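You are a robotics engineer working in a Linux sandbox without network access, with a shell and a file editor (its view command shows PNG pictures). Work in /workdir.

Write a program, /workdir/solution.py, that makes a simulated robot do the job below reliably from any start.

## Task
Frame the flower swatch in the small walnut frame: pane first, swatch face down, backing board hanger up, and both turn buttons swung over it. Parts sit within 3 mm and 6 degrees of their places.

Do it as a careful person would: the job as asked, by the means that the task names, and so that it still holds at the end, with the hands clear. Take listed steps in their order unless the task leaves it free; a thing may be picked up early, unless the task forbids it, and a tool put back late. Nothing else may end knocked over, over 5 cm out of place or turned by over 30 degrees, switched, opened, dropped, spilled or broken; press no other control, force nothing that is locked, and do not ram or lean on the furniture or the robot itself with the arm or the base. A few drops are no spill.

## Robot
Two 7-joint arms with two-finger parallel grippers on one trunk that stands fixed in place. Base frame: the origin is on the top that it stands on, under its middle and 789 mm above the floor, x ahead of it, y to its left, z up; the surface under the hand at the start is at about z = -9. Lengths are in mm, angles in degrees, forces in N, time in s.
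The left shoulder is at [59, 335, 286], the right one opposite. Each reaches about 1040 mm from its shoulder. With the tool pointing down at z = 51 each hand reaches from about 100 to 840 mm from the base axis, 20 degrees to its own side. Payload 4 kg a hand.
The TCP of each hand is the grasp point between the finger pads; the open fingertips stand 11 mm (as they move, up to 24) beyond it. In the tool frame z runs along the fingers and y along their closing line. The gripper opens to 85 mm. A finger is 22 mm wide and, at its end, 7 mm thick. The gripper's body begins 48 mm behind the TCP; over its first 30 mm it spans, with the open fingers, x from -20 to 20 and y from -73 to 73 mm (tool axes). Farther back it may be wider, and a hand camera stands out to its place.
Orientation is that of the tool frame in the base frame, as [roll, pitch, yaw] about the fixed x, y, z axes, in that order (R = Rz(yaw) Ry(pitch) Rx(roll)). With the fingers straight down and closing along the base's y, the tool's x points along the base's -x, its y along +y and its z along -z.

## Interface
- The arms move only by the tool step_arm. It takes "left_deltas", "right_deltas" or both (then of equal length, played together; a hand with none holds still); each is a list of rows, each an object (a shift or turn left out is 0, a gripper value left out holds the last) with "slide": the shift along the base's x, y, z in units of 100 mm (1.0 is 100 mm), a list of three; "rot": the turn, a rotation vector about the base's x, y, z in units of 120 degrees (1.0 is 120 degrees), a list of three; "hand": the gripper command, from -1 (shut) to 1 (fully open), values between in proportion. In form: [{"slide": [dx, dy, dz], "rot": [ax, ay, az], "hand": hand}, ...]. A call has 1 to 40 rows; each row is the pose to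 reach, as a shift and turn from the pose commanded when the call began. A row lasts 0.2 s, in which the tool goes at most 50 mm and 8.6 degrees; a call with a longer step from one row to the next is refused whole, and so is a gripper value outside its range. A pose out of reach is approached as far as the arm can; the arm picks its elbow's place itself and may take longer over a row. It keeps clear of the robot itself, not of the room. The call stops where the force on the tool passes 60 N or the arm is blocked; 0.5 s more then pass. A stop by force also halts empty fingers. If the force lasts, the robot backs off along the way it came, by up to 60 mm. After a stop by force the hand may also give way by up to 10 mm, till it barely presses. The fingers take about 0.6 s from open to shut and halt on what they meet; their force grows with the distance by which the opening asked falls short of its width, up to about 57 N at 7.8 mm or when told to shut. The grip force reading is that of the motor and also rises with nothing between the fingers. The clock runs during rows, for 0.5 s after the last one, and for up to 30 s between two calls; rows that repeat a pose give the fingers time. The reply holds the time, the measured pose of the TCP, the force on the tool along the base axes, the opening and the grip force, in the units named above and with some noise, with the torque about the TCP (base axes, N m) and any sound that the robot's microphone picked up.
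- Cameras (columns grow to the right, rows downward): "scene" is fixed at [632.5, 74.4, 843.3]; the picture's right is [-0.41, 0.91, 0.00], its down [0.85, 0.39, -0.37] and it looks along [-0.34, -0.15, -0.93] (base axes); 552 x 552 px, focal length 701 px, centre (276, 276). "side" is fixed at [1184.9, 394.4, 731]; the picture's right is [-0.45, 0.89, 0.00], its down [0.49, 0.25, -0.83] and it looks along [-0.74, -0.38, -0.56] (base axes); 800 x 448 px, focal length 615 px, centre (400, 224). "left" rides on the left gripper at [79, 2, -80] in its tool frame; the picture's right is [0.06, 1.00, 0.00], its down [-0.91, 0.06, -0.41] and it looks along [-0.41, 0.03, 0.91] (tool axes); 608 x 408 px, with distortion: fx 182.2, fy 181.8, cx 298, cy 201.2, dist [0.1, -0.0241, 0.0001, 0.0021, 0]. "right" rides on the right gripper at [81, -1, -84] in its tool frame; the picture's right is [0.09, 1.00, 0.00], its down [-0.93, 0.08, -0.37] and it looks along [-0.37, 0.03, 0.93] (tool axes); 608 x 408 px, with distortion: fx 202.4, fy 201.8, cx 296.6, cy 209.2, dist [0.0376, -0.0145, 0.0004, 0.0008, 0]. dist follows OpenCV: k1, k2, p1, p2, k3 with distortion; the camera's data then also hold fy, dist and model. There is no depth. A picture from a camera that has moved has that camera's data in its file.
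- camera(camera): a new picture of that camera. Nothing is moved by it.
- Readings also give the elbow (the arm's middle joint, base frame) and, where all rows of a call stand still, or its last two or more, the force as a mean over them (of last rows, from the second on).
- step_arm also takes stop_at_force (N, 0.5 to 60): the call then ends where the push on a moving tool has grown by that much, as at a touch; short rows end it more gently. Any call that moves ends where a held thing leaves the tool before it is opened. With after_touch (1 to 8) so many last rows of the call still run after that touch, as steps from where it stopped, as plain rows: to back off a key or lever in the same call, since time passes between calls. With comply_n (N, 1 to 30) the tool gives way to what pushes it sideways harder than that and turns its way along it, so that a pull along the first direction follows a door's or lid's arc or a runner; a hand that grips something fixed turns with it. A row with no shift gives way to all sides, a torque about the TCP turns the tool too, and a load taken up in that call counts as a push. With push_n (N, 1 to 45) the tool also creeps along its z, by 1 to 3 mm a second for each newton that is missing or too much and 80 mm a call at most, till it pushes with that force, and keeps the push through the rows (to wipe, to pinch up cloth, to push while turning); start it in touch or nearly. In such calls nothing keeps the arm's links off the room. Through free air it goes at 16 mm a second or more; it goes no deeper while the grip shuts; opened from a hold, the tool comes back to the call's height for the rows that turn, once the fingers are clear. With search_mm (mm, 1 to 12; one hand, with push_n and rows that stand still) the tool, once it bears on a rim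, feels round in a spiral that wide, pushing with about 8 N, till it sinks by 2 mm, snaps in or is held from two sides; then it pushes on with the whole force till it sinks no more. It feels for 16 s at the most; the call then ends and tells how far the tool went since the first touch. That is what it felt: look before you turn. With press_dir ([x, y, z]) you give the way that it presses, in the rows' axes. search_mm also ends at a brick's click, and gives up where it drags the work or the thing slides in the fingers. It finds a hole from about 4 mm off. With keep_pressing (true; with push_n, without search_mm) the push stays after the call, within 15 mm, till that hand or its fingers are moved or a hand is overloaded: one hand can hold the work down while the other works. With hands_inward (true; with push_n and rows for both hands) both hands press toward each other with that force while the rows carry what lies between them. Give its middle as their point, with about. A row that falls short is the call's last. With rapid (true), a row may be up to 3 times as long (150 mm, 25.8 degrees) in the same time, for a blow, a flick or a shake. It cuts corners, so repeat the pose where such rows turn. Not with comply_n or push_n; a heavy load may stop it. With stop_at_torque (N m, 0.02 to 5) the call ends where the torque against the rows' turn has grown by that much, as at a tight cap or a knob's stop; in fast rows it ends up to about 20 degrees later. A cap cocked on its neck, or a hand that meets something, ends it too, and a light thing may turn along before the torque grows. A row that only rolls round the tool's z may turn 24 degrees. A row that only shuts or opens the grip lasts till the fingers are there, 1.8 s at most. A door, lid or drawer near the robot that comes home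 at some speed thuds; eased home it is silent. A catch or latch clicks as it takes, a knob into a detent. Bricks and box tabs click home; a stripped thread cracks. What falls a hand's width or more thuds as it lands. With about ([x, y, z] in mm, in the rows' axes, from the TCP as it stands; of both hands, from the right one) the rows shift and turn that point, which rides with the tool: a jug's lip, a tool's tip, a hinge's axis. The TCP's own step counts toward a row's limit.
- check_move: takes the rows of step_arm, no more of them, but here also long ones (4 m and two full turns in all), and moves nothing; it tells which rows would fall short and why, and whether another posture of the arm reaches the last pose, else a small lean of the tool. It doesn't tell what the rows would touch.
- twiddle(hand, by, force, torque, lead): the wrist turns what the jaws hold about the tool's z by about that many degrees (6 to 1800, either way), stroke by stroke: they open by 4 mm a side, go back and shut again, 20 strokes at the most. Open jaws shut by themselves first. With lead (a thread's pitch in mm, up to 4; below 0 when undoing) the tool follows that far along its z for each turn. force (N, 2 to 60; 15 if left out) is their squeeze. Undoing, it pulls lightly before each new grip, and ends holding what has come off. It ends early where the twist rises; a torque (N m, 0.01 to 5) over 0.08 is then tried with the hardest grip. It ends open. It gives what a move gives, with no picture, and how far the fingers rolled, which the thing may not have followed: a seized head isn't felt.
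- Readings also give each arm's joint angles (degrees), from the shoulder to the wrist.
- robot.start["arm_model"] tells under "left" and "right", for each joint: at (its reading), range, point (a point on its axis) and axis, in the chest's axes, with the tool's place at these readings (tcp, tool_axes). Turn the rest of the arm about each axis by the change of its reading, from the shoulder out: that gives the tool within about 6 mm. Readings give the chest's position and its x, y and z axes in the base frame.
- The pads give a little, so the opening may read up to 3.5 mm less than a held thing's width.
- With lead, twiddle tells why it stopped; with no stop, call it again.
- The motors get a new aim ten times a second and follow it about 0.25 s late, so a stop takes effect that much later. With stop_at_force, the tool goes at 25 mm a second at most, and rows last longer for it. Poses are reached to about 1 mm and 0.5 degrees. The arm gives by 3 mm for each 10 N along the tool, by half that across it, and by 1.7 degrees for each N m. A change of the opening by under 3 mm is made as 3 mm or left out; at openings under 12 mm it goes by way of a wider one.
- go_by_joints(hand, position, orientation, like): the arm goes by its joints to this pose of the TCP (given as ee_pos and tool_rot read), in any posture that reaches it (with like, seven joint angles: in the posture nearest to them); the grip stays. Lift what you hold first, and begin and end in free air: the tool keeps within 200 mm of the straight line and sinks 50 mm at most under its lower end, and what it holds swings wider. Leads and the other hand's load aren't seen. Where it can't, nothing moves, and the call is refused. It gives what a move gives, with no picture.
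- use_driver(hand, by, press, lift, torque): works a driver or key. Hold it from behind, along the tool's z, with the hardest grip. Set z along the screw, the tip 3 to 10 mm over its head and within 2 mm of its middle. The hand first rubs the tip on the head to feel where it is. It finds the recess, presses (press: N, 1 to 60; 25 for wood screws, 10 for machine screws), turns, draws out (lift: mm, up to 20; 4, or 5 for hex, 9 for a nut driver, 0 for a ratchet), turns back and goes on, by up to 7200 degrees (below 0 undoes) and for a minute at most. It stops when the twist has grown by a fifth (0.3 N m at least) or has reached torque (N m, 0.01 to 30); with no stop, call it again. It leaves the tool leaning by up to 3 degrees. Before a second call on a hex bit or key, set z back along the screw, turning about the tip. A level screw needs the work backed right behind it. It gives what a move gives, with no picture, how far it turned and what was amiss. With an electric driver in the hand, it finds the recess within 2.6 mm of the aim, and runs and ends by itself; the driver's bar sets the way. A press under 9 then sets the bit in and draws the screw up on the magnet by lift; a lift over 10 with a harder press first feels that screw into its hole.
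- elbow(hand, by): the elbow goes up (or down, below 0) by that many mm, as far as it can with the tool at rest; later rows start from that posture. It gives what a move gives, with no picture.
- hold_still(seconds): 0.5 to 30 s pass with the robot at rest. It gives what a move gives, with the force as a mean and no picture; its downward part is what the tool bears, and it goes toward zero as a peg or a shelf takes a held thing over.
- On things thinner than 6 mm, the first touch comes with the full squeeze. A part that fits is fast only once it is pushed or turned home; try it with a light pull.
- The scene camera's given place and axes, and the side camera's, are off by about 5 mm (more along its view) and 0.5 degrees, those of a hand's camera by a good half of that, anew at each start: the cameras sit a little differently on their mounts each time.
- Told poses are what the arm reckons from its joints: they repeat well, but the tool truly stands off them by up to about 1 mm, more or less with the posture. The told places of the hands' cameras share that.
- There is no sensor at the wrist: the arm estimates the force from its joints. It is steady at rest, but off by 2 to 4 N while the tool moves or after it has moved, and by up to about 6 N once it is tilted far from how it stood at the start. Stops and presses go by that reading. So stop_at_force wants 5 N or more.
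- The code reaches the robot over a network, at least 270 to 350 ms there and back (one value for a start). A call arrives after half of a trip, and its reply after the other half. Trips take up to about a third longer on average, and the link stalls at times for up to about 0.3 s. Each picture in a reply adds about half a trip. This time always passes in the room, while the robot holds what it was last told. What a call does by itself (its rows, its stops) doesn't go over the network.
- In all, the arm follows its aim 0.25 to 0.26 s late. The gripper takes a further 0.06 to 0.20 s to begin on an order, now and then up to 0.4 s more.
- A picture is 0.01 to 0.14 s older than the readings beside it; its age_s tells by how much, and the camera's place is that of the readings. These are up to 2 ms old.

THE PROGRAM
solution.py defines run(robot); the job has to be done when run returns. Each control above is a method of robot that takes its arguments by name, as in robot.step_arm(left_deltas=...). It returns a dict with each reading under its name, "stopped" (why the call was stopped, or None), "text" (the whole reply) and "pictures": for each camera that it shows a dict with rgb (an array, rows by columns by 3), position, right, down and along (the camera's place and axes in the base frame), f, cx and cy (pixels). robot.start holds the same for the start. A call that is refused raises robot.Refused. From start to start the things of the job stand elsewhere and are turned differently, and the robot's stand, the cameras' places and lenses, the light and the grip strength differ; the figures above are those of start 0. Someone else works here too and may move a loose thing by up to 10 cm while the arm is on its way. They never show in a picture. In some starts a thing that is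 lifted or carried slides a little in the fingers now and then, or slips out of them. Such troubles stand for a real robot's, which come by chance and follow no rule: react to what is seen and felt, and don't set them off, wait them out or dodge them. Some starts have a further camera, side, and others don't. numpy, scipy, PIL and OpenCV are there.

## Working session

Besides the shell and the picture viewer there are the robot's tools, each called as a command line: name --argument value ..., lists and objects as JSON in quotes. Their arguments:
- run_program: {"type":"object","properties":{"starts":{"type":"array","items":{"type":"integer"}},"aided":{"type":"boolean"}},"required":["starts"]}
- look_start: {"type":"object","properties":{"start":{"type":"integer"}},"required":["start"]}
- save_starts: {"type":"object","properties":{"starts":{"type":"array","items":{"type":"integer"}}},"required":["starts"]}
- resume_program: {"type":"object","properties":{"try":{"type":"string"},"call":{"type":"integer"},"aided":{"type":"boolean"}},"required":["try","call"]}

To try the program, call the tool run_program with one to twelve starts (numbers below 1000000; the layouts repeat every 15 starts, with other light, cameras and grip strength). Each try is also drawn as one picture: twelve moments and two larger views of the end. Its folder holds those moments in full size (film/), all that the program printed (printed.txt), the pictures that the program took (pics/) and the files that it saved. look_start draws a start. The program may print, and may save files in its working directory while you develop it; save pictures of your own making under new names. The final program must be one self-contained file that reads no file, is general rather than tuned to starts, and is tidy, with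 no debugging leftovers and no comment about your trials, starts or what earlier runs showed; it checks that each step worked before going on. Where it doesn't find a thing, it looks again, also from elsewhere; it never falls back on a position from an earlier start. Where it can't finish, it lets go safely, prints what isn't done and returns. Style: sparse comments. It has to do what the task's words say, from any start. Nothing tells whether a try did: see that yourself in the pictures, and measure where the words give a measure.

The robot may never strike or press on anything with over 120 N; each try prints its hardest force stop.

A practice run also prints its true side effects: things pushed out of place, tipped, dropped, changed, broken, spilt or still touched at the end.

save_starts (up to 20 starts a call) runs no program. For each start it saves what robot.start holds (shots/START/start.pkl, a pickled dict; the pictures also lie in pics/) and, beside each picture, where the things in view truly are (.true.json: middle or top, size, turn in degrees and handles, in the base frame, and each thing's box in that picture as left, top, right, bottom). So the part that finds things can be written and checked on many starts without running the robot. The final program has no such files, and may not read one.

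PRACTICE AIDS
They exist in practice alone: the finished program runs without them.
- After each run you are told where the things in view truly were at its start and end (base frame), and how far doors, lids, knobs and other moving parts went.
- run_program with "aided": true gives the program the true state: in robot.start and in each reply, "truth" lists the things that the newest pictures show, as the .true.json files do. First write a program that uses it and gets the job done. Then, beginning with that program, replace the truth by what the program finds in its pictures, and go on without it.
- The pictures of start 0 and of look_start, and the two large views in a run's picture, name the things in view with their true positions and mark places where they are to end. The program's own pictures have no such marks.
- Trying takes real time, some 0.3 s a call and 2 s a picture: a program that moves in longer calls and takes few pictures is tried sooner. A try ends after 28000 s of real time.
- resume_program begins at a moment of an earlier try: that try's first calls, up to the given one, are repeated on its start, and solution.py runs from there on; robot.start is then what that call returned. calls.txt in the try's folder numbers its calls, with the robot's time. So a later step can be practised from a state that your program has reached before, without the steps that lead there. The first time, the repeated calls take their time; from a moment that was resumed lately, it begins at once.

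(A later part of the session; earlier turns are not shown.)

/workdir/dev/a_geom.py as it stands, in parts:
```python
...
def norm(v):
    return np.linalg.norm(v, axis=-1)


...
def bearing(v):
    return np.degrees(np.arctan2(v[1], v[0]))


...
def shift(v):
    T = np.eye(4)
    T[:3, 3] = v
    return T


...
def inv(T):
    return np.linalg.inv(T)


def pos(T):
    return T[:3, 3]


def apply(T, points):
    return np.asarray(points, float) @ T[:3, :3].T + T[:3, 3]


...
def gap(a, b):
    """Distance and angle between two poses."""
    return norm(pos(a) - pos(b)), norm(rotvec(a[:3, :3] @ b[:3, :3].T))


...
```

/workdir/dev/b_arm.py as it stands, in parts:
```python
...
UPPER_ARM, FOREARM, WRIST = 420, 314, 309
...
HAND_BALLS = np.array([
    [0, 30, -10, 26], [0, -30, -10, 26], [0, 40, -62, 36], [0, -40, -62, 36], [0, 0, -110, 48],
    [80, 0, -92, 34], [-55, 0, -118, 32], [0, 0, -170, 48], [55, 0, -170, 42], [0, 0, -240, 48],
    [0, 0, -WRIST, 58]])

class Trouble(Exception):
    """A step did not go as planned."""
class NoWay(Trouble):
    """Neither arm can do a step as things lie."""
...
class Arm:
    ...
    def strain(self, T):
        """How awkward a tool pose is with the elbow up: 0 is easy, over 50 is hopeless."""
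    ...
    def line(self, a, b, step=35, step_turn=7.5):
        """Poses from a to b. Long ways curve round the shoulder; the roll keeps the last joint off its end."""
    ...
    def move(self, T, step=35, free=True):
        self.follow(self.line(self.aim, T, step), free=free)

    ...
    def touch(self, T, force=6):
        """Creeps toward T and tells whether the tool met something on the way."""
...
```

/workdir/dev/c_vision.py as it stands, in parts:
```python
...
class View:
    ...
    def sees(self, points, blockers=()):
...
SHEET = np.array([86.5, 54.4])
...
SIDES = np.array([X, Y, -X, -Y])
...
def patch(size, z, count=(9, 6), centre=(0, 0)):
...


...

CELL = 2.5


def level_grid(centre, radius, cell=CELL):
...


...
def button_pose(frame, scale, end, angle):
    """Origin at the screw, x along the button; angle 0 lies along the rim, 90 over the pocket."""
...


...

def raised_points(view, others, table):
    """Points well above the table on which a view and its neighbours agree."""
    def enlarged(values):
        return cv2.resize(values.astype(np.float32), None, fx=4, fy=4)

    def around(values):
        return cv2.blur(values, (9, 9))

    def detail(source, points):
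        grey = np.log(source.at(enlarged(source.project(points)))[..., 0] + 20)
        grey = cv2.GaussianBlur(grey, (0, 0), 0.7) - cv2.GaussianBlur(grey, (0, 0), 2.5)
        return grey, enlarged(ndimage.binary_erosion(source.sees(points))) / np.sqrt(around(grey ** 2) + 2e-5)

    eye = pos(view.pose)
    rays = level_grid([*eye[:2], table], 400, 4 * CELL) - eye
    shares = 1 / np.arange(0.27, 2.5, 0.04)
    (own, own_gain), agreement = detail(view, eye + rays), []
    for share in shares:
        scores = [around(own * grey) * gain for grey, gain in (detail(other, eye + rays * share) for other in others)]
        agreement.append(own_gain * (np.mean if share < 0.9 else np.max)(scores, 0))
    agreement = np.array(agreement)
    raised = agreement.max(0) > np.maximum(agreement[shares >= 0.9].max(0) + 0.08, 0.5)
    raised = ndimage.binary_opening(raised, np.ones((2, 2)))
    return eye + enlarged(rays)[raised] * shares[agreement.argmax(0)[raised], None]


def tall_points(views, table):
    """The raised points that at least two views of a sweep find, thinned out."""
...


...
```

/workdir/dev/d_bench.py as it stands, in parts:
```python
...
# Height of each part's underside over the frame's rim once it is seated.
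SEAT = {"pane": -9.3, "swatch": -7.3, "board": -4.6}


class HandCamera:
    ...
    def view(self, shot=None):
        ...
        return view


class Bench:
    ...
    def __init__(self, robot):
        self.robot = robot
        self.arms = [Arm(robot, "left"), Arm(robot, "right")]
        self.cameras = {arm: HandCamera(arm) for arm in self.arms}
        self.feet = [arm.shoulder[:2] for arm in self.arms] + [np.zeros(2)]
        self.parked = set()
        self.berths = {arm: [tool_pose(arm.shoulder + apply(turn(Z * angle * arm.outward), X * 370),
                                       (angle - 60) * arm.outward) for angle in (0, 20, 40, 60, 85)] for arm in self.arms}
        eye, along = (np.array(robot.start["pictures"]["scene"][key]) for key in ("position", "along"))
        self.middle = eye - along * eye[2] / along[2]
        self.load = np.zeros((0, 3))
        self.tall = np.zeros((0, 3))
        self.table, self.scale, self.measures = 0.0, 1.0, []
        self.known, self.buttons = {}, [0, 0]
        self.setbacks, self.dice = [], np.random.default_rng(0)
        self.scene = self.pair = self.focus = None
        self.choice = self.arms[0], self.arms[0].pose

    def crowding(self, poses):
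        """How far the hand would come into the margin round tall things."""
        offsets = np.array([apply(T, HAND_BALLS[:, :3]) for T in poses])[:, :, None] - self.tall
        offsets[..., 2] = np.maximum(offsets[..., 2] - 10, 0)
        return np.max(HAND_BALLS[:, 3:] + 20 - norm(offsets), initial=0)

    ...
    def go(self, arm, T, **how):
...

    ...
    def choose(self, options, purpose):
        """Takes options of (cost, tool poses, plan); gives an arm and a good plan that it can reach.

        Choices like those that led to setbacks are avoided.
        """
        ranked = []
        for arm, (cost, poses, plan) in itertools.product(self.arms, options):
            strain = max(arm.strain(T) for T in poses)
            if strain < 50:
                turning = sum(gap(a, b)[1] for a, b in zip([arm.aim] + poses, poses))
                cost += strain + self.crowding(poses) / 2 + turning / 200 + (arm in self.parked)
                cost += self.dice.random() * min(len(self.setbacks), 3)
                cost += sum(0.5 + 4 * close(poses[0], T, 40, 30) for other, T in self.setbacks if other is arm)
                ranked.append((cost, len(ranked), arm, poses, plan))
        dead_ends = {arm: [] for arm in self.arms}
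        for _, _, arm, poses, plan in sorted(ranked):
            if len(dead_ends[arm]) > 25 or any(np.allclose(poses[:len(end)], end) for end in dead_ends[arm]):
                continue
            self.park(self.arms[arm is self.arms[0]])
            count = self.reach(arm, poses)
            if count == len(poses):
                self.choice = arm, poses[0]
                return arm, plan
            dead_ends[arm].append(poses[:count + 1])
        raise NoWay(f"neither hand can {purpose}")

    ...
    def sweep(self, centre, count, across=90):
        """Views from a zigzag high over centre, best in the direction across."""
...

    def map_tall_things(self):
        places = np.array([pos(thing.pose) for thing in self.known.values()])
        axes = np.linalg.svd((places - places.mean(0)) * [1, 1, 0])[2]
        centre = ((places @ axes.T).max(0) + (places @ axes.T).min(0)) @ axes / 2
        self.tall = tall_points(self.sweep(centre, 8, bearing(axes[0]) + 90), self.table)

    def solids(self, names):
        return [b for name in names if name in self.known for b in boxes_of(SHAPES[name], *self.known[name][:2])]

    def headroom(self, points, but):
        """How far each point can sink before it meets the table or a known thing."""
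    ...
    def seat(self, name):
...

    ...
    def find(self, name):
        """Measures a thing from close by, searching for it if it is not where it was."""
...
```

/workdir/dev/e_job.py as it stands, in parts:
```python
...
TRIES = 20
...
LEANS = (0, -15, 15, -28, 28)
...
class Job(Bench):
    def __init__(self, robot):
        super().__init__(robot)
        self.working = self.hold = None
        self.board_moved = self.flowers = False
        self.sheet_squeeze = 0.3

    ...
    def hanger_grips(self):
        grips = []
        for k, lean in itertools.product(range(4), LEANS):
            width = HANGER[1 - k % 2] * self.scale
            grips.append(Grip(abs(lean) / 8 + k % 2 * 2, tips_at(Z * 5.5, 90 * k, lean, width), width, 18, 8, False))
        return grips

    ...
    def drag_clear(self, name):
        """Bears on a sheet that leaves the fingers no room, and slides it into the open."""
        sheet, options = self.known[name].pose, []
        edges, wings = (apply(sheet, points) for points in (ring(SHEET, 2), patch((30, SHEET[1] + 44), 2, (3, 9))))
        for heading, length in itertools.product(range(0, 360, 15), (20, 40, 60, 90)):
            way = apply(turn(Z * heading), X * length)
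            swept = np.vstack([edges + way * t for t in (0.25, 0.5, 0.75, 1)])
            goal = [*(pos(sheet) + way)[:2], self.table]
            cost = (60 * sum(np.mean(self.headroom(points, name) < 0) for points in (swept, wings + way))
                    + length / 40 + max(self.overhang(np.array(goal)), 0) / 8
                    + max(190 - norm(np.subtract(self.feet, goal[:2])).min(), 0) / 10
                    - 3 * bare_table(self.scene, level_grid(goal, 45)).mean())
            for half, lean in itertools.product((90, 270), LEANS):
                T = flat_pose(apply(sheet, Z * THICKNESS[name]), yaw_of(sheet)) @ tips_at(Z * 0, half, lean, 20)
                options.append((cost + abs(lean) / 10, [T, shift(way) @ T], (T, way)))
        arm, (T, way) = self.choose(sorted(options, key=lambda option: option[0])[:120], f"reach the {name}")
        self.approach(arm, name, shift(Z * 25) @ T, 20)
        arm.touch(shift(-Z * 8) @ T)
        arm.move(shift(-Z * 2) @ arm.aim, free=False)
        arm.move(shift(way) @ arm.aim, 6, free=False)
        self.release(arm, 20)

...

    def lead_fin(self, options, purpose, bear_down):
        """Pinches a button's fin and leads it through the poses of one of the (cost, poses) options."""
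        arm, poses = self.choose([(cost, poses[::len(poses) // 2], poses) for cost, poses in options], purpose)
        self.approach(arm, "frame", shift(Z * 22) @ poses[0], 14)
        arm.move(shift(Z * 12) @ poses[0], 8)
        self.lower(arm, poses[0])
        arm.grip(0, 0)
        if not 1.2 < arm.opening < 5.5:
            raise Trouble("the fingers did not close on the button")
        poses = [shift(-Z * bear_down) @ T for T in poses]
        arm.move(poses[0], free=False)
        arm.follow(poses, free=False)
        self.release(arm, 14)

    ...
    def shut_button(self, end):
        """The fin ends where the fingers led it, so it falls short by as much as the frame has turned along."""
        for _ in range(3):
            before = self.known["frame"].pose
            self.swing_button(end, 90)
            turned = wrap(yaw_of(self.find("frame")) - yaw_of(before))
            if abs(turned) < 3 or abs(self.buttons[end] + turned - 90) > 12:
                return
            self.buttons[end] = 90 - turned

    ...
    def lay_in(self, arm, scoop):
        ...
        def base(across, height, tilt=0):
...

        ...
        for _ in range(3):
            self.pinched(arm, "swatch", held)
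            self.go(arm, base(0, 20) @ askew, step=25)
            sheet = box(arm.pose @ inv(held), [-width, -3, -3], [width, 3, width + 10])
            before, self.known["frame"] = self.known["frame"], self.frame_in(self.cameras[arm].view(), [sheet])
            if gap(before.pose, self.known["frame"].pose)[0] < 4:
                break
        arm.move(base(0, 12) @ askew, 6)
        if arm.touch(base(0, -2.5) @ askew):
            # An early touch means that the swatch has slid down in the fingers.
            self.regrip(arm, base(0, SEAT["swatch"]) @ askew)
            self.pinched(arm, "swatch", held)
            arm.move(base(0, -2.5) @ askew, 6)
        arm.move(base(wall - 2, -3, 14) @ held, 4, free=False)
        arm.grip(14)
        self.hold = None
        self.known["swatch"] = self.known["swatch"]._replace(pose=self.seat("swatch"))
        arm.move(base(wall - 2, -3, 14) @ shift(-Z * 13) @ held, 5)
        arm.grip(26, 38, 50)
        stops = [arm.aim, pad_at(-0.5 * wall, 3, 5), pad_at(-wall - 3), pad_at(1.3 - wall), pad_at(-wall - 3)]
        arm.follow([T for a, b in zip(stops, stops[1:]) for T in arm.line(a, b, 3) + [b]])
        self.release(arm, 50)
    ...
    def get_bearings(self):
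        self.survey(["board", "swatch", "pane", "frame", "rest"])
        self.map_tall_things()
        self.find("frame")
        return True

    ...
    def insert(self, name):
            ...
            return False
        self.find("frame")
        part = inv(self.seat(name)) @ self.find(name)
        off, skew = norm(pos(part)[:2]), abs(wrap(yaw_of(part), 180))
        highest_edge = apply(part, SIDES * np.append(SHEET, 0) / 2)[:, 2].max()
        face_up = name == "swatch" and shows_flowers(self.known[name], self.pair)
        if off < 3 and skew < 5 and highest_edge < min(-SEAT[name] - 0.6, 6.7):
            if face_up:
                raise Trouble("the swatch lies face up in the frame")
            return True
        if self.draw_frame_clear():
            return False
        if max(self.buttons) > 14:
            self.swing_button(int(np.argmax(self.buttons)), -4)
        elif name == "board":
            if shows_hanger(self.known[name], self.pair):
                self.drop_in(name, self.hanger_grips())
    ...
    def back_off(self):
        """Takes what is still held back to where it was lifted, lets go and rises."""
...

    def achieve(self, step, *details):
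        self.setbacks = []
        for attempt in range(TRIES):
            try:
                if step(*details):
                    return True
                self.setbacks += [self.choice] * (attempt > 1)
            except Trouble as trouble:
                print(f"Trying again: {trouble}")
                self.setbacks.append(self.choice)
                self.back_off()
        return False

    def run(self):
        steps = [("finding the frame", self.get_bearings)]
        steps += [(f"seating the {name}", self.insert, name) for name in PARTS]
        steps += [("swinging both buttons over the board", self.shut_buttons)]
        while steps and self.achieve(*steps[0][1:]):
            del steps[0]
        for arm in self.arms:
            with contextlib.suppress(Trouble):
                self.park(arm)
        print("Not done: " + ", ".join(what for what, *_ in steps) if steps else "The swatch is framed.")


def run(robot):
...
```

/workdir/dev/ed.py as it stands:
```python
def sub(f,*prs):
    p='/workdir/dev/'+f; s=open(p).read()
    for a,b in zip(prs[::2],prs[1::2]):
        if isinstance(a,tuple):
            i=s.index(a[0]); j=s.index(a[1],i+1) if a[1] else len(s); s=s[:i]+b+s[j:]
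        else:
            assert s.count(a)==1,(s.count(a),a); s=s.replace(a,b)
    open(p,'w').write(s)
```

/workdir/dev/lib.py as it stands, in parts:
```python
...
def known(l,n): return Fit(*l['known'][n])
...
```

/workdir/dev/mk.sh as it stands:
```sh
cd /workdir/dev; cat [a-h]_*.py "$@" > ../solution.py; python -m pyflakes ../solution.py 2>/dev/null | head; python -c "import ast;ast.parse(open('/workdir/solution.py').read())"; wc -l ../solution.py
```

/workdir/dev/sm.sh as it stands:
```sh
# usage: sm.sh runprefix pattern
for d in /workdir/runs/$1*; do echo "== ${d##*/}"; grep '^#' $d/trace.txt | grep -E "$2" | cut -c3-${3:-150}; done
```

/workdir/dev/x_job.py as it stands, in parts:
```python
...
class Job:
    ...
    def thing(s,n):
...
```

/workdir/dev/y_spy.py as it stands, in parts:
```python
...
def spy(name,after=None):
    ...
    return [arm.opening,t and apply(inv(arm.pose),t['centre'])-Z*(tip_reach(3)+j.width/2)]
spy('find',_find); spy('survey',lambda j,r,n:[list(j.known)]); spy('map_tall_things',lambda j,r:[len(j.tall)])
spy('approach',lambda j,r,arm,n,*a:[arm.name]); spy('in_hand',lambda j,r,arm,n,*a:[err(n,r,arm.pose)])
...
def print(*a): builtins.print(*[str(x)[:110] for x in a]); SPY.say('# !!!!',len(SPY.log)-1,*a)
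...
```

```bash
cd /workdir/dev && cp -r . /tmp/dev_bak_$(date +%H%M) 2>/dev/null; python - <<'E'
from ed import sub
sub('b_arm.py',
'''    [0, 30, -10, 26], [0, -30, -10, 26], [0, 40, -62, 36], [0, -40, -62, 36], [0, 0, -110, 48],
    [80, 0, -92, 34], [-55, 0, -118, 32], [0, 0, -170, 48], [55, 0, -170, 42], [0, 0, -240, 48],
    [0, 0, -WRIST, 58]])''',
'''    [0, 42, 0, 16], [0, -42, 0, 16], [0, 0, 8, 16], [0, 30, -10, 26], [0, -30, -10, 26],
    [0, 40, -62, 36], [0, -40, -62, 36], [0, 0, -110, 48], [80, 0, -92, 34], [-55, 0, -118, 32],
    [0, 0, -170, 48], [55, 0, -170, 42], [0, 0, -240, 48], [0, 0, -WRIST, 58]])''')
sub('d_bench.py',
('    def crowding','    def go('),
'''    def crowding(self, poses, margin):
        """The cost of the hand's coming into the margin round tall things."""
        offsets = np.array([apply(T, HAND_BALLS[:, :3]) for T in poses])[:, :, None] - self.tall
        offsets[..., 2] = np.maximum(offsets[..., 2] - 10, 0)
        return np.max(HAND_BALLS[:, 3:] + margin - norm(offsets), initial=0) ** 2 / 50

    def route(self, arm, a, b, step=35, heights=(35, 80, 130, HIGH)):
        """A way from a to b that keeps the fingers and their load over the things between."""
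        if not len(self.load) and gap(a, b)[0] > 220:
            heights = [HIGH]
        lowest = np.vstack([self.load, patch((22, 70), 20, (2, 2))])
        direct = [a] + arm.line(a, b, step)
        paths = [[shift(Z * max(0, self.table + height - apply(T, lowest)[:, 2].min())) @ T for T in direct]
                 for height in heights]
        costs = [self.crowding([a, b] + path, 55) + height / 40 for path, height in zip(paths, heights)]
        path = paths[np.argmin(costs)]
        return arm.line(a, path[0], step) + path[1:] + arm.line(path[-1], b, step)

''',
'SEAT = {"pane": -9.3, "swatch": -7.3, "board": -4.6}\n','SEAT = {"pane": -9.3, "swatch": -7.3, "board": -4.6}\nHIGH = 210\n',
'self.crowding(poses) / 2','self.crowding(poses, 35)',
'''        self.load = np.zeros((0, 3))
        self.tall = np.zeros((0, 3))
''','''        self.load = self.tall = self.mapped = np.zeros((0, 3))
''',
'''            if count == len(poses):
                self.choice = arm, poses[0]
''','''            if count == len(poses):
                if self.map_round(poses):
                    return self.choose(options, purpose)
                self.choice = arm, poses[0]
''',
('    def map_tall_things','    def solids'),
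'''    def map_tall_things(self, places):
        axes = np.linalg.svd((places - places.mean(0)) * [1, 1, 0])[2]
        centre = ((places @ axes.T).max(0) + (places @ axes.T).min(0)) @ axes / 2
        views = self.sweep(centre, 10, bearing(axes[0]) + 90)
        grid = level_grid([*centre[:2], self.table + TALLEST], 400, 20)
        self.mapped = np.vstack([self.mapped, grid[sum(watches(view, grid) for view in views) > 4]])
        self.tall = np.unique(np.vstack([self.tall, tall_points(views, self.table)]), axis=0)

    def map_round(self, poses):
        """Looks for tall things where the hand would be low and none were looked for yet; tells if it did."""
        balls = np.vstack([apply(T, HAND_BALLS[:, :3]) + (side - Z) * HAND_BALLS[:, 3:] for T in poses for side in SIDES])
        new = balls[(balls[:, 2] < self.table + TALLEST) & (cKDTree(self.mapped[:, :2]).query(balls[:, :2])[0] > 20)]
        if len(new):
            self.mapped = np.vstack([self.mapped, new])
            with contextlib.suppress(NoWay):
                self.map_tall_things(new)
        return len(new) > 0

''')
sub('c_vision.py',
'def raised_points(','''def watches(view, points):
    """Whether a view from above would find tall things at these points."""
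    rays = points - pos(view.pose)
    return view.sees(points) & (np.abs(rays[..., :2]).max(-1) < -rays[..., 2] * SPAN)


def raised_points(''',
'rays = level_grid([*eye[:2], table], 400, 4 * CELL) - eye','rays = level_grid([*eye[:2], table], (eye[2] - table) * SPAN, 4 * CELL) - eye',
'CELL = 2.5\n','CELL = 2.5\nTALLEST, SPAN = 175, 1.35\n')
sub('e_job.py',
'        self.map_tall_things()\n','        self.map_tall_things(np.array([pos(thing.pose) for thing in self.known.values()]))\n',
'''        if arm.touch(base(0, -2.5) @ askew):
''','''        if arm.touch(base(0, SEAT["swatch"] + 1) @ askew):
''',
'''            arm.move(base(0, -2.5) @ askew, 6)
''','''        arm.move(base(0, -2.5) @ askew, 6)
''',
'self.sheet_squeeze = 0.3','self.sheet_squeeze = 0.5',
'for k, lean in itertools.product(range(4), LEANS):','for k, lean in itertools.product(range(4), LEANS + (40, 52)):',
'''        self.find("frame")
        part = inv(self.seat(name)) @ self.find(name)
''','''        buttons = self.buttons
        self.find("frame")
        part = inv(self.seat(name)) @ self.find(name)
        self.buttons = [old if self.covers_button(name, end, old) else self.buttons[end] for end, old in enumerate(buttons)]
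''',
'''    def lead_fin(''','''    def covers_button(self, name, end, angle):
        fin = apply(inv(self.known[name].pose) @ button_pose(self.known["frame"].pose, self.scale, end, angle), [12, 0, 6])
        return fin[2] < 0 and np.all(np.abs(fin[:2]) < SHEET / 2 + 6)

    def lead_fin(''',
'''        sheet, options = self.known[name].pose, []
''','''        sheet, options = self.known[name].pose, []
        if self.headroom(pos(sheet)[None], name)[0] < pos(sheet)[2] - self.table - 1:
            raise NoWay(f"the {name} lies where it can be neither gripped nor slid")
''',
'raise Trouble("the swatch lies face up in the frame")','raise NoWay("the swatch lies face up in the frame")',
('    def achieve','    def run(self)'),
'''    def achieve(self, step, *details):
        self.setbacks, dead_ends = [], 0
        for attempt in range(TRIES):
            try:
                if step(*details):
                    return True
                self.setbacks += [self.choice] * (attempt > 1)
            except Trouble as trouble:
                print(f"Trying again: {trouble}")
                self.setbacks.append(self.choice)
                self.back_off()
                dead_ends += isinstance(trouble, NoWay)
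                if dead_ends > 5:
                    break
        return False

''')
sub('y_spy.py',"spy('map_tall_things',lambda j,r:[len(j.tall)])","spy('map_tall_things',lambda j,r,p:[len(j.tall),len(p),p.mean(0)])")
E
sh mk.sh y_spy.py; sed -n 255,310p ../runs/027_start144/trace.txt | cut -c1-220
```

```text
1643 ../solution.py
   find:board l 28 t 369.1 [433.6, 334.1, 286.0] F [3.0, -0.3, 1.6] o 84.8 0.0 [-10  11 -12  98   2  71  58]
   check_move r 8 every row is in reach
   find:board r 25 t 375.3 [223.8, -428.0, 96.6] F [0.4, -1.1, -1.6] o 84.8 0.0 [ -6  23  18 134   2  43 152]
   pic 41 right /find:board
   find:board r 8 t 378.2 [289.0, -371.6, 72.4] F [-0.9, -1.5, -1.8] o 84.8 0.0 [  2  30  13 127  -4  44 143]
   pic 42 right /find:board
# 42 find:board sup0.92 s1.014 err[-0.8  1.4  1.5] yaw-0.5 tilt1.3/0
   take:board r 25 t 384.6 [242.7, -655.4, 285.3] F [-0.5, -0.4, -1.0] o 84.8 0.1 [-16  14  56 100 -12  72  76]
   check_move l 16 left hand would fall short: row 9, 10, 11, 12, 13, 14 (row 9: joint 4 at its end (1 is at the shoulder); short by 46.0 mm and 2.0 degrees; another posture of the arm reaches the last pose)
   check_move l 18 every row is in reach
   approach:board l 2 t 387.0 [433.6, 334.0, 285.8] F [3.0, 0.1, 1.5] o 30.4 0.0 [-10  11 -12  98   2  71  58]
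   approach:board l 40 t 395.9 [198.3, -369.2, 139.4] F [-0.1, 1.1, 1.6] o 30.4 0.1 [ 69  55 -20  55  15  58  11]
   approach:board l 5 t 397.8 [198.1, -369.0, 50.5] F [1.4, 0.2, 0.8] o 30.4 0.1 [ 69  60 -19  60  17  47  10]
      ~ board [149.0, -349.0, 1.0] -96.0 0 [-6.0, 8.0]
   pic 43 left take:board/approach:board
# !!!! 43 Trying again: the board is no longer where it was
   back_off l 2 t 399.7 [198.1, -369.1, 51.0] F [1.4, 0.2, 0.7] o 42.4 0.0 [ 69  60 -19  60  17  47  10]
   back_off l 6 t 401.7 [198.4, -369.4, 81.0] F [1.8, -1.3, 2.1] o 42.4 0.0 [ 69  58 -19  58  16  51  11]
# 43 back_off
   check_move l 8 every row is in reach
   find:frame l 22 t 407.3 [245.5, -162.2, 96.1] F [1.6, -0.2, 0.5] o 42.4 0.1 [ 66  42  -5  87   4  52 -37]
   find:frame l 2 t 408.9 [245.5, -162.2, 96.1] F [1.7, -0.1, 0.5] o 85.2 0.1 [ 66  42  -5  87   4  52 -37]
   pic 44 left /find:frame
   find:frame l 8 t 411.8 [193.2, -235.1, 96.0] F [2.1, 0.2, 2.0] o 85.2 0.0 [ 74  48  -4  74   4  59 -44]
   pic 45 left /find:frame
# 45 find:frame sup0.79 s1.015 err[-0.1 -0.3 -0.1] yaw0.5 tilt0.0/0 [1. 1.] [0.0, 0.0]
   find:board l 28 t 419.0 [433.2, 334.0, 285.3] F [1.9, -0.4, 1.6] o 85.2 0.0 [-3 11 -2 99  0 71 60]
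   check_move r 9 every row is in reach
   find:board r 27 t 425.6 [282.1, -387.5, 58.5] F [-0.4, -2.7, 0.0] o 84.8 0.0 [ 38  59  79 129 -49  67 -67]
   pic 46 right /find:board
   find:board r 8 t 428.5 [229.9, -317.3, 77.6] F [0.3, -1.3, -1.6] o 84.8 0.0 [ 55  55  86 139 -47  68 -73]
   pic 47 right /find:board
   check_move r 7 every row is in reach
   find:board r 18 t 433.9 [234.5, -309.7, 154.6] F [0.0, -1.8, -3.7] o 84.8 0.0 [ 61  25  75 132 -20  63 -22]
   pic 48 right /find:board
   find:board r 9 t 437.0 [167.5, -366.1, 177.7] F [1.6, -1.2, -1.3] o 84.8 0.1 [ 76  10  98 139  -2  61 -26]
   pic 49 right /find:board
# 49 find:board sup0.96 s1.014 err[ 0.2 -0.6  1.7] yaw-0.4 tilt1.5/0
   take:board r 17 t 441.9 [242.5, -655.4, 285.7] F [-1.2, 0.1, -0.4] o 84.8 0.1 [ 79 -13 134 100  10  71  53]
   check_move l 19 left hand would fall short: row 9, 10, 11, 12, 13, 14, 15, 16, 17 (row 9: the arm would meet the robot's body; short by 71.0 mm and 9.0 degrees; another posture of the arm reaches the last pose)
   check_move l 17 left hand would fall short: row 9, 10, 11, 12, 13 (row 9: joint 4 at its end (1 is at the shoulder); short by 28.0 mm and 1.0 degrees; another posture of the arm reaches the last pose)
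   check_move l 20 left hand would fall short: row 9, 10, 11, 12, 13, 14, 15, 16, 17 (row 9: the arm would meet the other arm; short by 76.0 mm and 3.0 degrees; another posture of the arm reaches the last pose)
   check_move l 19 left hand would fall short: row 9, 10, 11, 12, 13, 14, 15 (row 9: the arm would meet the other arm; short by 57.0 mm and 3.0 degrees; another posture of the arm reaches the last pose)
   check_move l 19 left hand would fall short: row 9, 10, 11, 12, 13, 14, 15, 16, 17, 18, 19 (row 9: the arm would meet the other arm; short by 66.0 mm and 3.0 degrees; another posture of the arm reaches the last pose)
   check_move l 20 left hand would fall short: row 9, 10, 11, 12, 13, 14, 15 (row 9: the arm would meet the other arm; short by 54.0 mm and 2.0 degrees; another posture of the arm reaches the last pose)
   check_move l 19 left hand would fall short: row 9, 10, 11, 12, 13, 14, 15 (row 9: the arm would meet the other arm; short by 68.0 mm and 10.0 degrees; another posture of the arm reaches the last pose)
   check_move l 20 left hand would fall short: row 9, 10, 11, 12, 13, 14, 15 (row 9: the arm would meet the other arm; short by 45.0 mm and 6.0 degrees; another posture of the arm reaches the last pose)
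   check_move l 19 left hand would fall short: row 9, 10, 11, 12, 13, 14, 15, 16 (row 9: the arm would meet the other arm; short by 65.0 mm and 8.0 degrees; another posture of the arm reaches the last pose)
   check_move l 25 left hand would fall short: row 9, 10, 11, 12, 13, 14, 15, 16, 17, 18, 19, 20, 21, 22, 23, 24, 25 (row 9: the arm would meet the other arm; short by 56.0 mm and 8.0 degrees; another posture of the arm
   check_move l 19 left hand would fall short: row 9, 10, 11, 12, 13, 14, 15, 16, 17, 18 (row 9: the arm would meet the other arm; short by 82.0 mm and 5.0 degrees; another posture of the arm reaches the last pose)
   check_move l 20 left hand would fall short: row 8, 9, 10, 11, 12, 13, 14, 15, 16, 17, 18, 19, 20 (row 8: the arm would meet the other arm; short by 21.0 mm and 3.0 degrees; another posture of the arm reaches the last
   check_move l 20 left hand would fall short: row 8, 9, 10, 11, 12, 13, 14, 15, 16, 17, 18 (row 8: the arm would meet the other arm; short by 9.0 mm and 1.0 degrees; another posture of the arm reaches the last pose)
   check_move l 27 left hand would fall short: row 8, 9, 10, 11, 12, 13, 14, 15, 16, 17, 18, 19, 20, 21, 22, 23 (row 8: the arm would meet the other arm; short by 41.0 mm and 5.0 degrees; another posture of the arm reac
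# !!!! 49 Trying again: neither hand can take the board
# 49 back_off
   check_move l 10 every row is in reach
```

```bash
cd /workdir/dev && python - <<'E'
from ed import sub
sub('d_bench.py',
'''        """A way from a to b that keeps the fingers and their load over the things between."""
        if not len(self.load) and gap(a, b)[0] > 220:
            heights = [HIGH]
''','''        """A way from a to b that keeps the fingers and their load over the things between."""
        liked = HIGH if not len(self.load) and gap(a, b)[0] > 220 else 0
''',
'''        costs = [self.crowding([a, b] + path, 55) + height / 40 for path, height in zip(paths, heights)]
        path = paths[np.argmin(costs)]
''','''        costs = [self.crowding([a, b] + path, 55) + abs(height - liked) / 40 + arm.strain(path[0]) + arm.strain(path[-1])
                 for path, height in zip(paths, heights)]
        path = paths[np.argmin(costs)]
''')
E
cat z_board.py; grep -n ' 441.9' ../runs/027_start144/calls.txt | head -2
cat > z_last.py <<'E'
def variant(j):
    ins=j.insert
    j.insert=lambda n: True if n!='board' else ins(n)
E
sh mk.sh y_spy.py z_last.py
```

```text
def variant(j):
    ins=j.insert
    def insert(n):
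        if n!='board':
            j.known.pop(n,None); return True
        return ins(n)
    j.insert=insert
198:198 441.9 s step_arm
1646 ../solution.py
```

```bash
cd /workdir/dev && rm z_last.py && sh mk.sh y_spy.py z_board.py
```

```text
1650 ../solution.py
```

resume_program --try "027_start144" --call 198 --aided true

```text
start 144: the program ran to its end; ended at 814 s after 174 calls; force stops 0; side effects: none; picture: runs/028_start144/film.png
truly, at the start (base frame, mm): small walnut frame middle [250.0, -216.0, 1.0], turned 10.0 degrees; acrylic pane middle [459.0, -295.0, 12.0], turned -67.0 degrees; flower swatch middle [284.0, -325.0, 12.0], turned 100.0 degrees; backing board middle [199.0, -377.0, 1.0], turned -96.0 degrees; glue bottle middle [439.0, -120.0, 82.0], turned 114.0 degrees; small canvas middle [277.0, 17.0, 3.0], turned 14.0 degrees; teal dotted cotton middle [277.0, 17.0, -6.0], its own corners [[177.0, -149.0, -6.0], [440.0, -84.0, -6.0], [376.0, 180.0, -6.0], [114.0, 114.0, -5.0]], 100% lying open; right turn button middle [302.0, -196.0, 13.0], turned to 0.0 degrees (shut 90.0, open 0.0); left turn button middle [198.0, -235.0, 13.0], turned to 0.0 degrees (shut 90.0, open 0.0); sponge middle [305.0, 234.0, 10.0]; ribbed rest middle [373.0, -309.0, 2.0], turned 10.0 degrees
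truly, at the end (base frame, mm): small walnut frame middle [250.0, -223.0, 1.0], turned 13.0 degrees; acrylic pane middle [250.0, -224.0, -1.0], turned -166.0 degrees; flower swatch middle [250.0, -223.0, 2.0], turned 13.0 degrees; backing board middle [249.0, -224.0, 11.0], turned -167.0 degrees; sponge middle [305.0, 234.0, 10.0]; ribbed rest middle [373.0, -309.0, 2.0], turned 10.0 degrees
truly, parts that move: right turn button turns from 90 (shut) to 0 (open) degrees: 0 at the start, 0 to 87.4 on the way, 87.2 at the end; left turn button turns from 90 (shut) to 0 (open) degrees: 0 at the start, 0 to 88.8 on the way, 88.8 at the end
Trying again: the frame is no longer in sight
The swatch is framed.
```

```bash
cd /workdir/dev && sh sm.sh 028 '.' 170 | head -50
```

```text
== 028_start144
0 survey ['board', 'swatch', 'frame', 'rest']
10 map_tall_things 621 4 [ 261.4 -269.8   12.5]
12 find:frame sup0.80 s1.015 err[ 0.1 -0.3 -0.1] yaw0.4 tilt0.0/0 [1. 1.] [0.0, 0.0]
12 find:frame sup0.79 s1.016 err[ 0.  -0.3 -0.1] yaw0.4 tilt0.0/0 [1. 1.] [0.0, 0.0]
22 map_tall_things 767 6 [ 254.6 -423.6  147.5]
24 find:board sup0.99 s1.016 err[0.4 0.8 1.5] yaw-0.2 tilt1.6/0
34 map_tall_things 805 1 [ 293.  -536.4  163.8]
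35 approach:board right
35 take:board cost8.5 lean52 floorFalse w28.4 o28.8 sq8.0 [ 0.   0.  14.2]
36 in_hand:board err[-0.   0.1  1.6] yaw-0.3 tilt0.3/1
!!!! 36 Trying again: the frame is no longer in sight
36 back_off
38 find:frame sup0.79 s1.016 err[ 0.1 -0.4  0. ] yaw0.4 tilt0.0/0 [1. 2.] [0.0, 0.0]
40 find:board sup0.95 s1.018 err[-0.5  1.1  1.4] yaw-0.2 tilt1.3/0
41 approach:board right
41 take:board cost8.5 lean52 floorFalse w28.4 o28.8 sq8.0 [ 0.   0.  14.2]
42 in_hand:board err[-0.1 -0.1  1.8] yaw-0.1 tilt2.7/3
42 frame_in sup0.99 err[0.1 0.4 0.6] yaw0.4 tilt0.0/0
43 in_hand:board err[-0.2 -0.7  2. ] yaw0.5 tilt0.9/1
43 frame_in sup1.00 err[-0.1  0.3  0.8] yaw0.4 tilt0.0/0
43 drop_in:board
45 find:frame sup0.72 s1.016 err[ 0.8 -0.2 -0.2] yaw0.4 tilt0.0/0 [2. 2.] [0.0, 0.0]
45 find:board sup0.95 s1.012 err[0.  0.1 1. ] yaw0.4 tilt2.2/0 REL [-0.6  0.2  1.4] -0.0 2.2
45 find:frame sup0.72 s1.016 err[ 0.8 -0.2 -0.2] yaw0.4 tilt0.0/0 [2. 2.] [0.0, 0.0]
45 find:board sup0.95 s1.012 err[0.  0.1 1. ] yaw0.4 tilt2.2/0 REL [-0.6  0.2  1.4] -0.0 2.2
46 approach:frame left
46 swing_button (1, 90) [2. 2.] [0.0, 88.8]
48 find:frame sup0.71 s1.016 err[ 0.2 -0.7 -0.1] yaw-0.5 tilt0.0/0 [ 1. 89.] [0.0, 88.8]
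48 find:frame sup0.72 s1.016 err[ 0.2 -0.7 -0.1] yaw-0.5 tilt0.0/0 [ 1. 89.] [0.0, 88.8]
48 find:board sup0.91 s1.012 err[ 0.2 -0.   0.8] yaw-0.4 tilt2.4/0 REL [0.1 0.3 1.2] 0.0 2.4
49 approach:frame left
49 swing_button (0, 90) [ 1. 89.] [87.2, 88.8]
51 find:frame sup0.75 s1.016 err[ 0.6 -1.1  0.1] yaw0.2 tilt0.0/0 [89. 90.] [87.2, 88.8]
51 find:frame sup0.75 s1.015 err[ 0.6 -1.1  0.1] yaw0.2 tilt0.0/0 [89. 90.] [87.2, 88.8]
51 find:board sup0.84 s1.012 err[0.6 0.5 1.1] yaw0.1 tilt2.6/0 REL [-0.7  0.4  1.5] -0.0 2.6
!!!! 51 The swatch is framed.
end 814.2
```

```bash
cd /workdir/dev && sh mk.sh y_spy.py
```

```text
1643 ../solution.py
```

run_program --starts '[144,149,138,159,164,150,161,157]' --aided true

```text
start 144: the program ran to its end; ended at 634 s after 296 calls; force stops 0; side effects: none; picture: runs/029_start144/film.png
truly, at the start (base frame, mm): small walnut frame middle [250.0, -216.0, 1.0], turned 10.0 degrees; acrylic pane middle [459.0, -295.0, 12.0], turned -67.0 degrees; flower swatch middle [284.0, -325.0, 12.0], turned 100.0 degrees; backing board middle [199.0, -377.0, 1.0], turned -96.0 degrees; glue bottle middle [439.0, -120.0, 82.0], turned 114.0 degrees; small canvas middle [277.0, 17.0, 3.0], turned 14.0 degrees; teal dotted cotton middle [277.0, 17.0, -6.0], its own corners [[177.0, -149.0, -6.0], [440.0, -84.0, -6.0], [376.0, 180.0, -6.0], [114.0, 114.0, -5.0]], 100% lying open; right turn button middle [302.0, -196.0, 13.0], turned to 0.0 degrees (shut 90.0, open 0.0); left turn button middle [198.0, -235.0, 13.0], turned to 0.0 degrees (shut 90.0, open 0.0); sponge middle [305.0, 234.0, 10.0]; ribbed rest middle [373.0, -309.0, 2.0], turned 10.0 degrees
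truly, at the end (base frame, mm): small walnut frame middle [250.0, -218.0, 1.0], turned 14.0 degrees; acrylic pane middle [250.0, -218.0, -1.0], turned 13.0 degrees; flower swatch middle [250.0, -217.0, 2.0], turned -166.0 degrees; backing board middle [251.0, -218.0, 11.0], turned -166.0 degrees; sponge middle [305.0, 234.0, 10.0]; ribbed rest middle [373.0, -310.0, 2.0], turned 10.0 degrees
truly, parts that move: right turn button turns from 90 (shut) to 0 (open) degrees: 0 at the start, 0 to 87.6 on the way, 87.6 at the end; left turn button turns from 90 (shut) to 0 (open) degrees: 0 at the start, 0 to 88.4 on the way, 88.4 at the end
Trying again: stopped in row 30 (right hand): the held thing left the tool; the commanded pose is now the meas
The swatch is framed.

start 149: the program ran to its end; ended at 2149 s after 1292 calls; force stops 0; side effects: none; picture: runs/029_start149/film.png
truly, at the start (base frame, mm): small walnut frame middle [204.0, -288.0, 0.0], turned -18.0 degrees; acrylic pane middle [362.0, -455.0, 9.0], turned 104.0 degrees; flower swatch middle [172.0, -457.0, 10.0], turned 92.0 degrees; backing board middle [234.0, -207.0, 14.0], turned 27.0 degrees; pen pot middle [431.0, -66.0, 42.0], turned 136.0 degrees; sponge middle [404.0, 142.0, 9.0]; small canvas middle [250.0, -67.0, 1.0], turned -1.0 degrees; teal dotted cotton middle [294.0, -104.0, -7.0], its own corners [[155.0, -241.0, -7.0], [426.0, -242.0, -7.0], [429.0, 29.0, -7.0], [159.0, 31.0, -7.0]], 100% lying open; ribbed rest middle [266.0, -453.0, 1.0], turned 2.0 degrees; glue bottle middle [406.0, -299.0, 80.0], turned 126.0 degrees; right turn button middle [255.0, -294.0, 10.0], turned to 0.0 degrees (shut 90.0, open 0.0); left turn button middle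 [154.0, -282.0, 10.0], turned to 0.0 degrees (shut 90.0, open 0.0)
truly, at the end (base frame, mm): small walnut frame middle [232.0, -280.0, 0.0], turned -18.0 degrees; acrylic pane middle [233.0, -280.0, -2.0], turned -18.0 degrees; flower swatch middle [314.0, -452.0, 10.0], turned 92.0 degrees; backing board middle [57.0, -166.0, -1.0], turned -18.0 degrees; sponge middle [404.0, 142.0, 9.0]; ribbed rest middle [266.0, -453.0, 1.0], turned 2.0 degrees
truly, parts that move: right turn button turns from 90 (shut) to 0 (open) degrees: 0 at the start, 0 to 0 on the way, 0 at the end; left turn button turns from 90 (shut) to 0 (open) degrees: 0 at the start, 0 to 0 on the way, 0 at the end
Trying again: a pose was out of reach
Not done: seating the swatch, seating the board, swinging both buttons over the board

start 138: the program ran to its end; ended at 596 s after 307 calls; force stops 0; side effects: none; picture: runs/029_start138/film.png
truly, at the start (base frame, mm): small walnut frame middle [286.0, -50.0, 5.0], turned 63.0 degrees; acrylic pane middle [534.0, -35.0, 14.0], turned 126.0 degrees; flower swatch middle [377.0, -141.0, 15.0], turned 127.0 degrees; backing board middle [495.0, 14.0, 15.0], turned 36.0 degrees; glue bottle middle [412.0, 175.0, 86.0], turned 167.0 degrees; right turn button middle [301.0, 4.0, 17.0], turned to 0.0 degrees (shut 90.0, open 0.0); ribbed rest middle [452.0, -84.0, 6.0], turned 37.0 degrees; pen pot middle [235.0, -292.0, 47.0], turned -75.0 degrees; left turn button middle [271.0, -103.0, 17.0], turned to 0.0 degrees (shut 90.0, open 0.0); small canvas middle [215.0, 177.0, 6.0], turned 46.0 degrees; teal dotted cotton middle [215.0, 178.0, -2.0], its own corners [[218.0, -16.0, -2.0], [406.0, 178.0, -2.0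], [212.0, 368.0, -2.0], [24.0, 174.0, -1.0]], 100% lying open
truly, at the end (base frame, mm): small walnut frame middle [287.0, -49.0, 5.0], turned 63.0 degrees; acrylic pane middle [286.0, -48.0, 3.0], turned 63.0 degrees; flower swatch middle [287.0, -48.0, 6.0], turned 63.0 degrees; backing board middle [286.0, -48.0, 14.0], turned 63.0 degrees; glue bottle middle [412.0, 175.0, 86.0], turned 167.0 degrees; small canvas middle [215.0, 177.0, 6.0], turned 46.0 degrees; pen pot middle [235.0, -292.0, 47.0], turned -75.0 degrees; teal dotted cotton middle [215.0, 178.0, -2.0], its own corners [[218.0, -16.0, -2.0], [406.0, 178.0, -2.0], [212.0, 368.0, -2.0], [24.0, 174.0, -1.0]], 100% lying open; sponge middle [125.0, 438.0, 14.0]
truly, parts that move: right turn button turns from 90 (shut) to 0 (open) degrees: 0 at the start, 0 to 90.1 on the way, 90.1 at the end; left turn button turns from 90 (shut) to 0 (open) degrees: 0 at the start, 0 to 89.7 on the way, 89.7 at the end
Trying again: the fingers did not close on the board
The swatch is framed.

start 159: the program ran to its end; ended at 493 s after 215 calls; force stops 0; side effects: none; picture: runs/029_start159/film.png
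truly, at the start (base frame, mm): small walnut frame middle [250.0, -216.0, 1.0], turned 10.0 degrees; acrylic pane middle [459.0, -295.0, 12.0], turned -67.0 degrees; flower swatch middle [284.0, -325.0, 12.0], turned 100.0 degrees; backing board middle [199.0, -377.0, 1.0], turned -96.0 degrees; glue bottle middle [439.0, -120.0, 82.0], turned 114.0 degrees; ribbed rest middle [373.0, -309.0, 2.0], turned 10.0 degrees; small canvas middle [277.0, 17.0, 3.0], turned 14.0 degrees; teal dotted cotton middle [277.0, 17.0, -6.0], its own corners [[177.0, -149.0, -6.0], [440.0, -84.0, -6.0], [376.0, 180.0, -6.0], [114.0, 114.0, -5.0]], 100% lying open; right turn button middle [302.0, -196.0, 13.0], turned to 0.0 degrees (shut 90.0, open 0.0); sponge middle [305.0, 234.0, 10.0]
truly, at the end (base frame, mm): small walnut frame middle [251.0, -219.0, 1.0], turned 14.0 degrees; acrylic pane middle [251.0, -219.0, -1.0], turned 14.0 degrees; flower swatch middle [251.0, -219.0, 2.0], turned 14.0 degrees; backing board middle [250.0, -219.0, 11.0], turned -166.0 degrees; sponge middle [305.0, 234.0, 10.0]; ribbed rest middle [371.0, -310.0, 2.0], turned 10.0 degrees
truly, parts that move: right turn button turns from 90 (shut) to 0 (open) degrees: 0 at the start, 0 to 87.5 on the way, 87.5 at the end; left turn button turns from 90 (shut) to 0 (open) degrees: 0 at the start, 0 to 87.9 on the way, 87.9 at the end
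The swatch is framed.

start 164: the program ran to its end; ended at 842 s after 384 calls; force stops 0; side effects: none; picture: runs/029_start164/film.png
truly, at the start (base frame, mm): small walnut frame middle [205.0, -288.0, 0.0], turned -18.0 degrees; acrylic pane middle [362.0, -455.0, 9.0], turned 104.0 degrees; flower swatch middle [172.0, -457.0, 10.0], turned 92.0 degrees; backing board middle [234.0, -207.0, 14.0], turned 27.0 degrees; pen pot middle [431.0, -66.0, 42.0], turned 136.0 degrees; teal dotted cotton middle [294.0, -104.0, -7.0], its own corners [[155.0, -241.0, -7.0], [426.0, -242.0, -7.0], [429.0, 29.0, -7.0], [159.0, 31.0, -7.0]], 100% lying open; glue bottle middle [406.0, -299.0, 80.0], turned 126.0 degrees; small canvas middle [250.0, -67.0, 1.0], turned -1.0 degrees; sponge middle [404.0, 142.0, 9.0]; ribbed rest middle [266.0, -453.0, 1.0], turned 2.0 degrees; right turn button middle [255.0, -294.0, 10.0], turned to 0.0 degrees (shut 90.0, open 0.0); left turn button middle [154.0, -282.0, 10.0], turned to 0.0 degrees (shut 90.0, open 0.0)
truly, at the end (base frame, mm): small walnut frame middle [234.0, -279.0, 0.0], turned -14.0 degrees; acrylic pane middle [234.0, -279.0, -2.0], turned -13.0 degrees; flower swatch middle [234.0, -280.0, 0.0], turned -14.0 degrees; backing board middle [234.0, -280.0, 8.0], turned -14.0 degrees; sponge middle [404.0, 142.0, 9.0]; ribbed rest middle [264.0, -454.0, 1.0], turned 2.0 degrees
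truly, parts that move: right turn button turns from 90 (shut) to 0 (open) degrees: 0 at the start, 0 to 89.3 on the way, 89.3 at the end; left turn button turns from 90 (shut) to 0 (open) degrees: 0 at the start, 0 to 89.2 on the way, 89.2 at the end
Trying again: a pose was out of reach
Trying again: a pose was out of reach
Trying again: a pose was out of reach
Trying again: a pose was out of reach
Trying again: a pose was out of reach
Trying again: a pose was out of reach
The swatch is framed.

start 150: the program ran to its end; ended at 611 s after 300 calls; force stops 0; side effects: none; picture: runs/029_start150/film.png
truly, at the start (base frame, mm): small walnut frame middle [413.0, 30.0, -2.0], turned -134.0 degrees; acrylic pane middle [581.0, -33.0, 7.0], turned -33.0 degrees; flower swatch middle [440.0, -157.0, 8.0], turned 131.0 degrees; backing board middle [582.0, -38.0, 15.0], turned 75.0 degrees; left turn button middle [443.0, 75.0, 9.0], turned to 0.0 degrees (shut 90.0, open 0.0); small canvas middle [277.0, 166.0, 0.0], turned 48.0 degrees; pen pot middle [278.0, -240.0, 40.0], turned 163.0 degrees; teal dotted cotton middle [277.0, 167.0, -9.0], its own corners [[287.0, -27.0, -9.0], [469.0, 173.0, -9.0], [269.0, 357.0, -9.0], [87.0, 157.0, -8.0]], 100% lying open; ribbed rest middle [508.0, -98.0, -1.0], turned 41.0 degrees; right turn button middle [384.0, -14.0, 9.0], turned to 0.0 degrees (shut 90.0, open 0.0); sponge middle [188.0, 390.0, 7.0]
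truly, at the end (base frame, mm): small walnut frame middle [415.0, 26.0, -2.0], turned -130.0 degrees; acrylic pane middle [415.0, 25.0, -4.0], turned 50.0 degrees; flower swatch middle [415.0, 24.0, -2.0], turned 50.0 degrees; backing board middle [415.0, 24.0, 7.0], turned -130.0 degrees; pen pot middle [278.0, -240.0, 40.0], turned 163.0 degrees; small canvas middle [277.0, 166.0, 0.0], turned 48.0 degrees; teal dotted cotton middle [277.0, 167.0, -9.0], its own corners [[287.0, -27.0, -9.0], [469.0, 173.0, -9.0], [269.0, 357.0, -9.0], [87.0, 157.0, -8.0]], 100% lying open; sponge middle [188.0, 390.0, 7.0]; ribbed rest middle [508.0, -98.0, -1.0], turned 41.0 degrees; left turn button middle [442.0, 58.0, 9.0], turned to 88.7 degrees (shut 90.0, open 0.0); right turn button middle [387.0, -7.0, 9.0], turned to 89.3 degrees (shut 90.0, open 0.0)
truly, parts that move: left turn button turns from 90 (shut) to 0 (open) degrees: 0 at the start, 0 to 88.8 on the way, 88.7 at the end; right turn button turns from 90 (shut) to 0 (open) degrees: 0 at the start, 0 to 89.3 on the way, 89.3 at the end
The swatch is framed.

start 161: the program ran to its end; ended at 564 s after 279 calls; force stops 0; side effects: none; picture: runs/029_start161/film.png
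truly, at the start (base frame, mm): small walnut frame middle [389.0, 51.0, 5.0], turned 53.0 degrees; acrylic pane middle [503.0, -55.0, 17.0], turned -57.0 degrees; flower swatch middle [361.0, -154.0, 17.0], turned 126.0 degrees; backing board middle [407.0, 19.0, 18.0], turned -104.0 degrees; right turn button middle [411.0, 97.0, 16.0], turned to 0.0 degrees (shut 90.0, open 0.0); left turn button middle [367.0, 5.0, 16.0], turned to 0.0 degrees (shut 90.0, open 0.0); ribbed rest middle [430.0, -103.0, 7.0], turned 36.0 degrees; small canvas middle [229.0, 187.0, 8.0], turned 40.0 degrees; teal dotted cotton middle [229.0, 187.0, -1.0], its own corners [[211.0, -6.0, -1.0], [420.0, 166.0, -1.0], [249.0, 377.0, -1.0], [40.0, 205.0, 0.0]], 100% lying open; pen pot middle [229.0, -254.0, 48.0], turned -73.0 degrees
truly, at the end (base frame, mm): small walnut frame middle [393.0, 52.0, 5.0], turned 55.0 degrees; acrylic pane middle [393.0, 52.0, 4.0], turned -125.0 degrees; flower swatch middle [392.0, 53.0, 6.0], turned -125.0 degrees; backing board middle [393.0, 52.0, 14.0], turned -125.0 degrees; sponge middle [171.0, 467.0, 15.0]; pen pot middle [229.0, -254.0, 48.0], turned -73.0 degrees; small canvas middle [229.0, 187.0, 8.0], turned 40.0 degrees; teal dotted cotton middle [229.0, 187.0, -1.0], its own corners [[211.0, -6.0, -1.0], [420.0, 166.0, -1.0], [249.0, 377.0, -1.0], [40.0, 205.0, 0.0]], 100% lying open
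truly, parts that move: right turn button turns from 90 (shut) to 0 (open) degrees: 0 at the start, 0 to 88.7 on the way, 88.7 at the end; left turn button turns from 90 (shut) to 0 (open) degrees: 0 at the start, 0 to 89.2 on the way, 89.2 at the end
Trying again: stopped in row 12 (right hand): the held thing left the tool; the commanded pose is now the meas
Trying again: stopped in row 14 (left hand): the held thing left the tool; the commanded pose is now the measu
The swatch is framed.

start 157: the program ran to its end; ended at 434 s after 212 calls; force stops 0; side effects: none; picture: runs/029_start157/film.png
truly, at the start (base frame, mm): small walnut frame middle [424.0, 17.0, 3.0], turned -105.0 degrees; acrylic pane middle [603.0, 111.0, 12.0], turned -28.0 degrees; flower swatch middle [525.0, -36.0, 13.0], turned 153.0 degrees; backing board middle [554.0, 124.0, 18.0], turned 139.0 degrees; right turn button middle [420.0, -36.0, 14.0], turned to 0.0 degrees (shut 90.0, open 0.0); left turn button middle [428.0, 69.0, 14.0], turned to 0.0 degrees (shut 90.0, open 0.0); small canvas middle [251.0, 196.0, 5.0], turned 61.0 degrees; teal dotted cotton middle [251.0, 197.0, -3.0], its own corners [[304.0, 10.0, -3.0], [436.0, 245.0, -3.0], [201.0, 380.0, -3.0], [68.0, 144.0, -3.0]], 100% lying open; ribbed rest middle [562.0, 37.0, 4.0], turned 63.0 degrees
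truly, at the end (base frame, mm): small walnut frame middle [423.0, 16.0, 3.0], turned -104.0 degrees; acrylic pane middle [423.0, 17.0, 1.0], turned -104.0 degrees; flower swatch middle [424.0, 17.0, 4.0], turned 76.0 degrees; backing board middle [423.0, 17.0, 12.0], turned 76.0 degrees; small canvas middle [251.0, 196.0, 5.0], turned 61.0 degrees; teal dotted cotton middle [251.0, 197.0, -3.0], its own corners [[304.0, 10.0, -3.0], [436.0, 245.0, -3.0], [201.0, 380.0, -3.0], [68.0, 144.0, -3.0]], 100% lying open; left turn button middle [434.0, 57.0, 14.0], turned to 90.0 degrees (shut 90.0, open 0.0); ribbed rest middle [562.0, 37.0, 4.0], turned 63.0 degrees
truly, parts that move: right turn button turns from 90 (shut) to 0 (open) degrees: 0 at the start, 0 to 89.5 on the way, 89.5 at the end; left turn button turns from 90 (shut) to 0 (open) degrees: 0 at the start, 0 to 90 on the way, 90 at the end
The swatch is framed.
```

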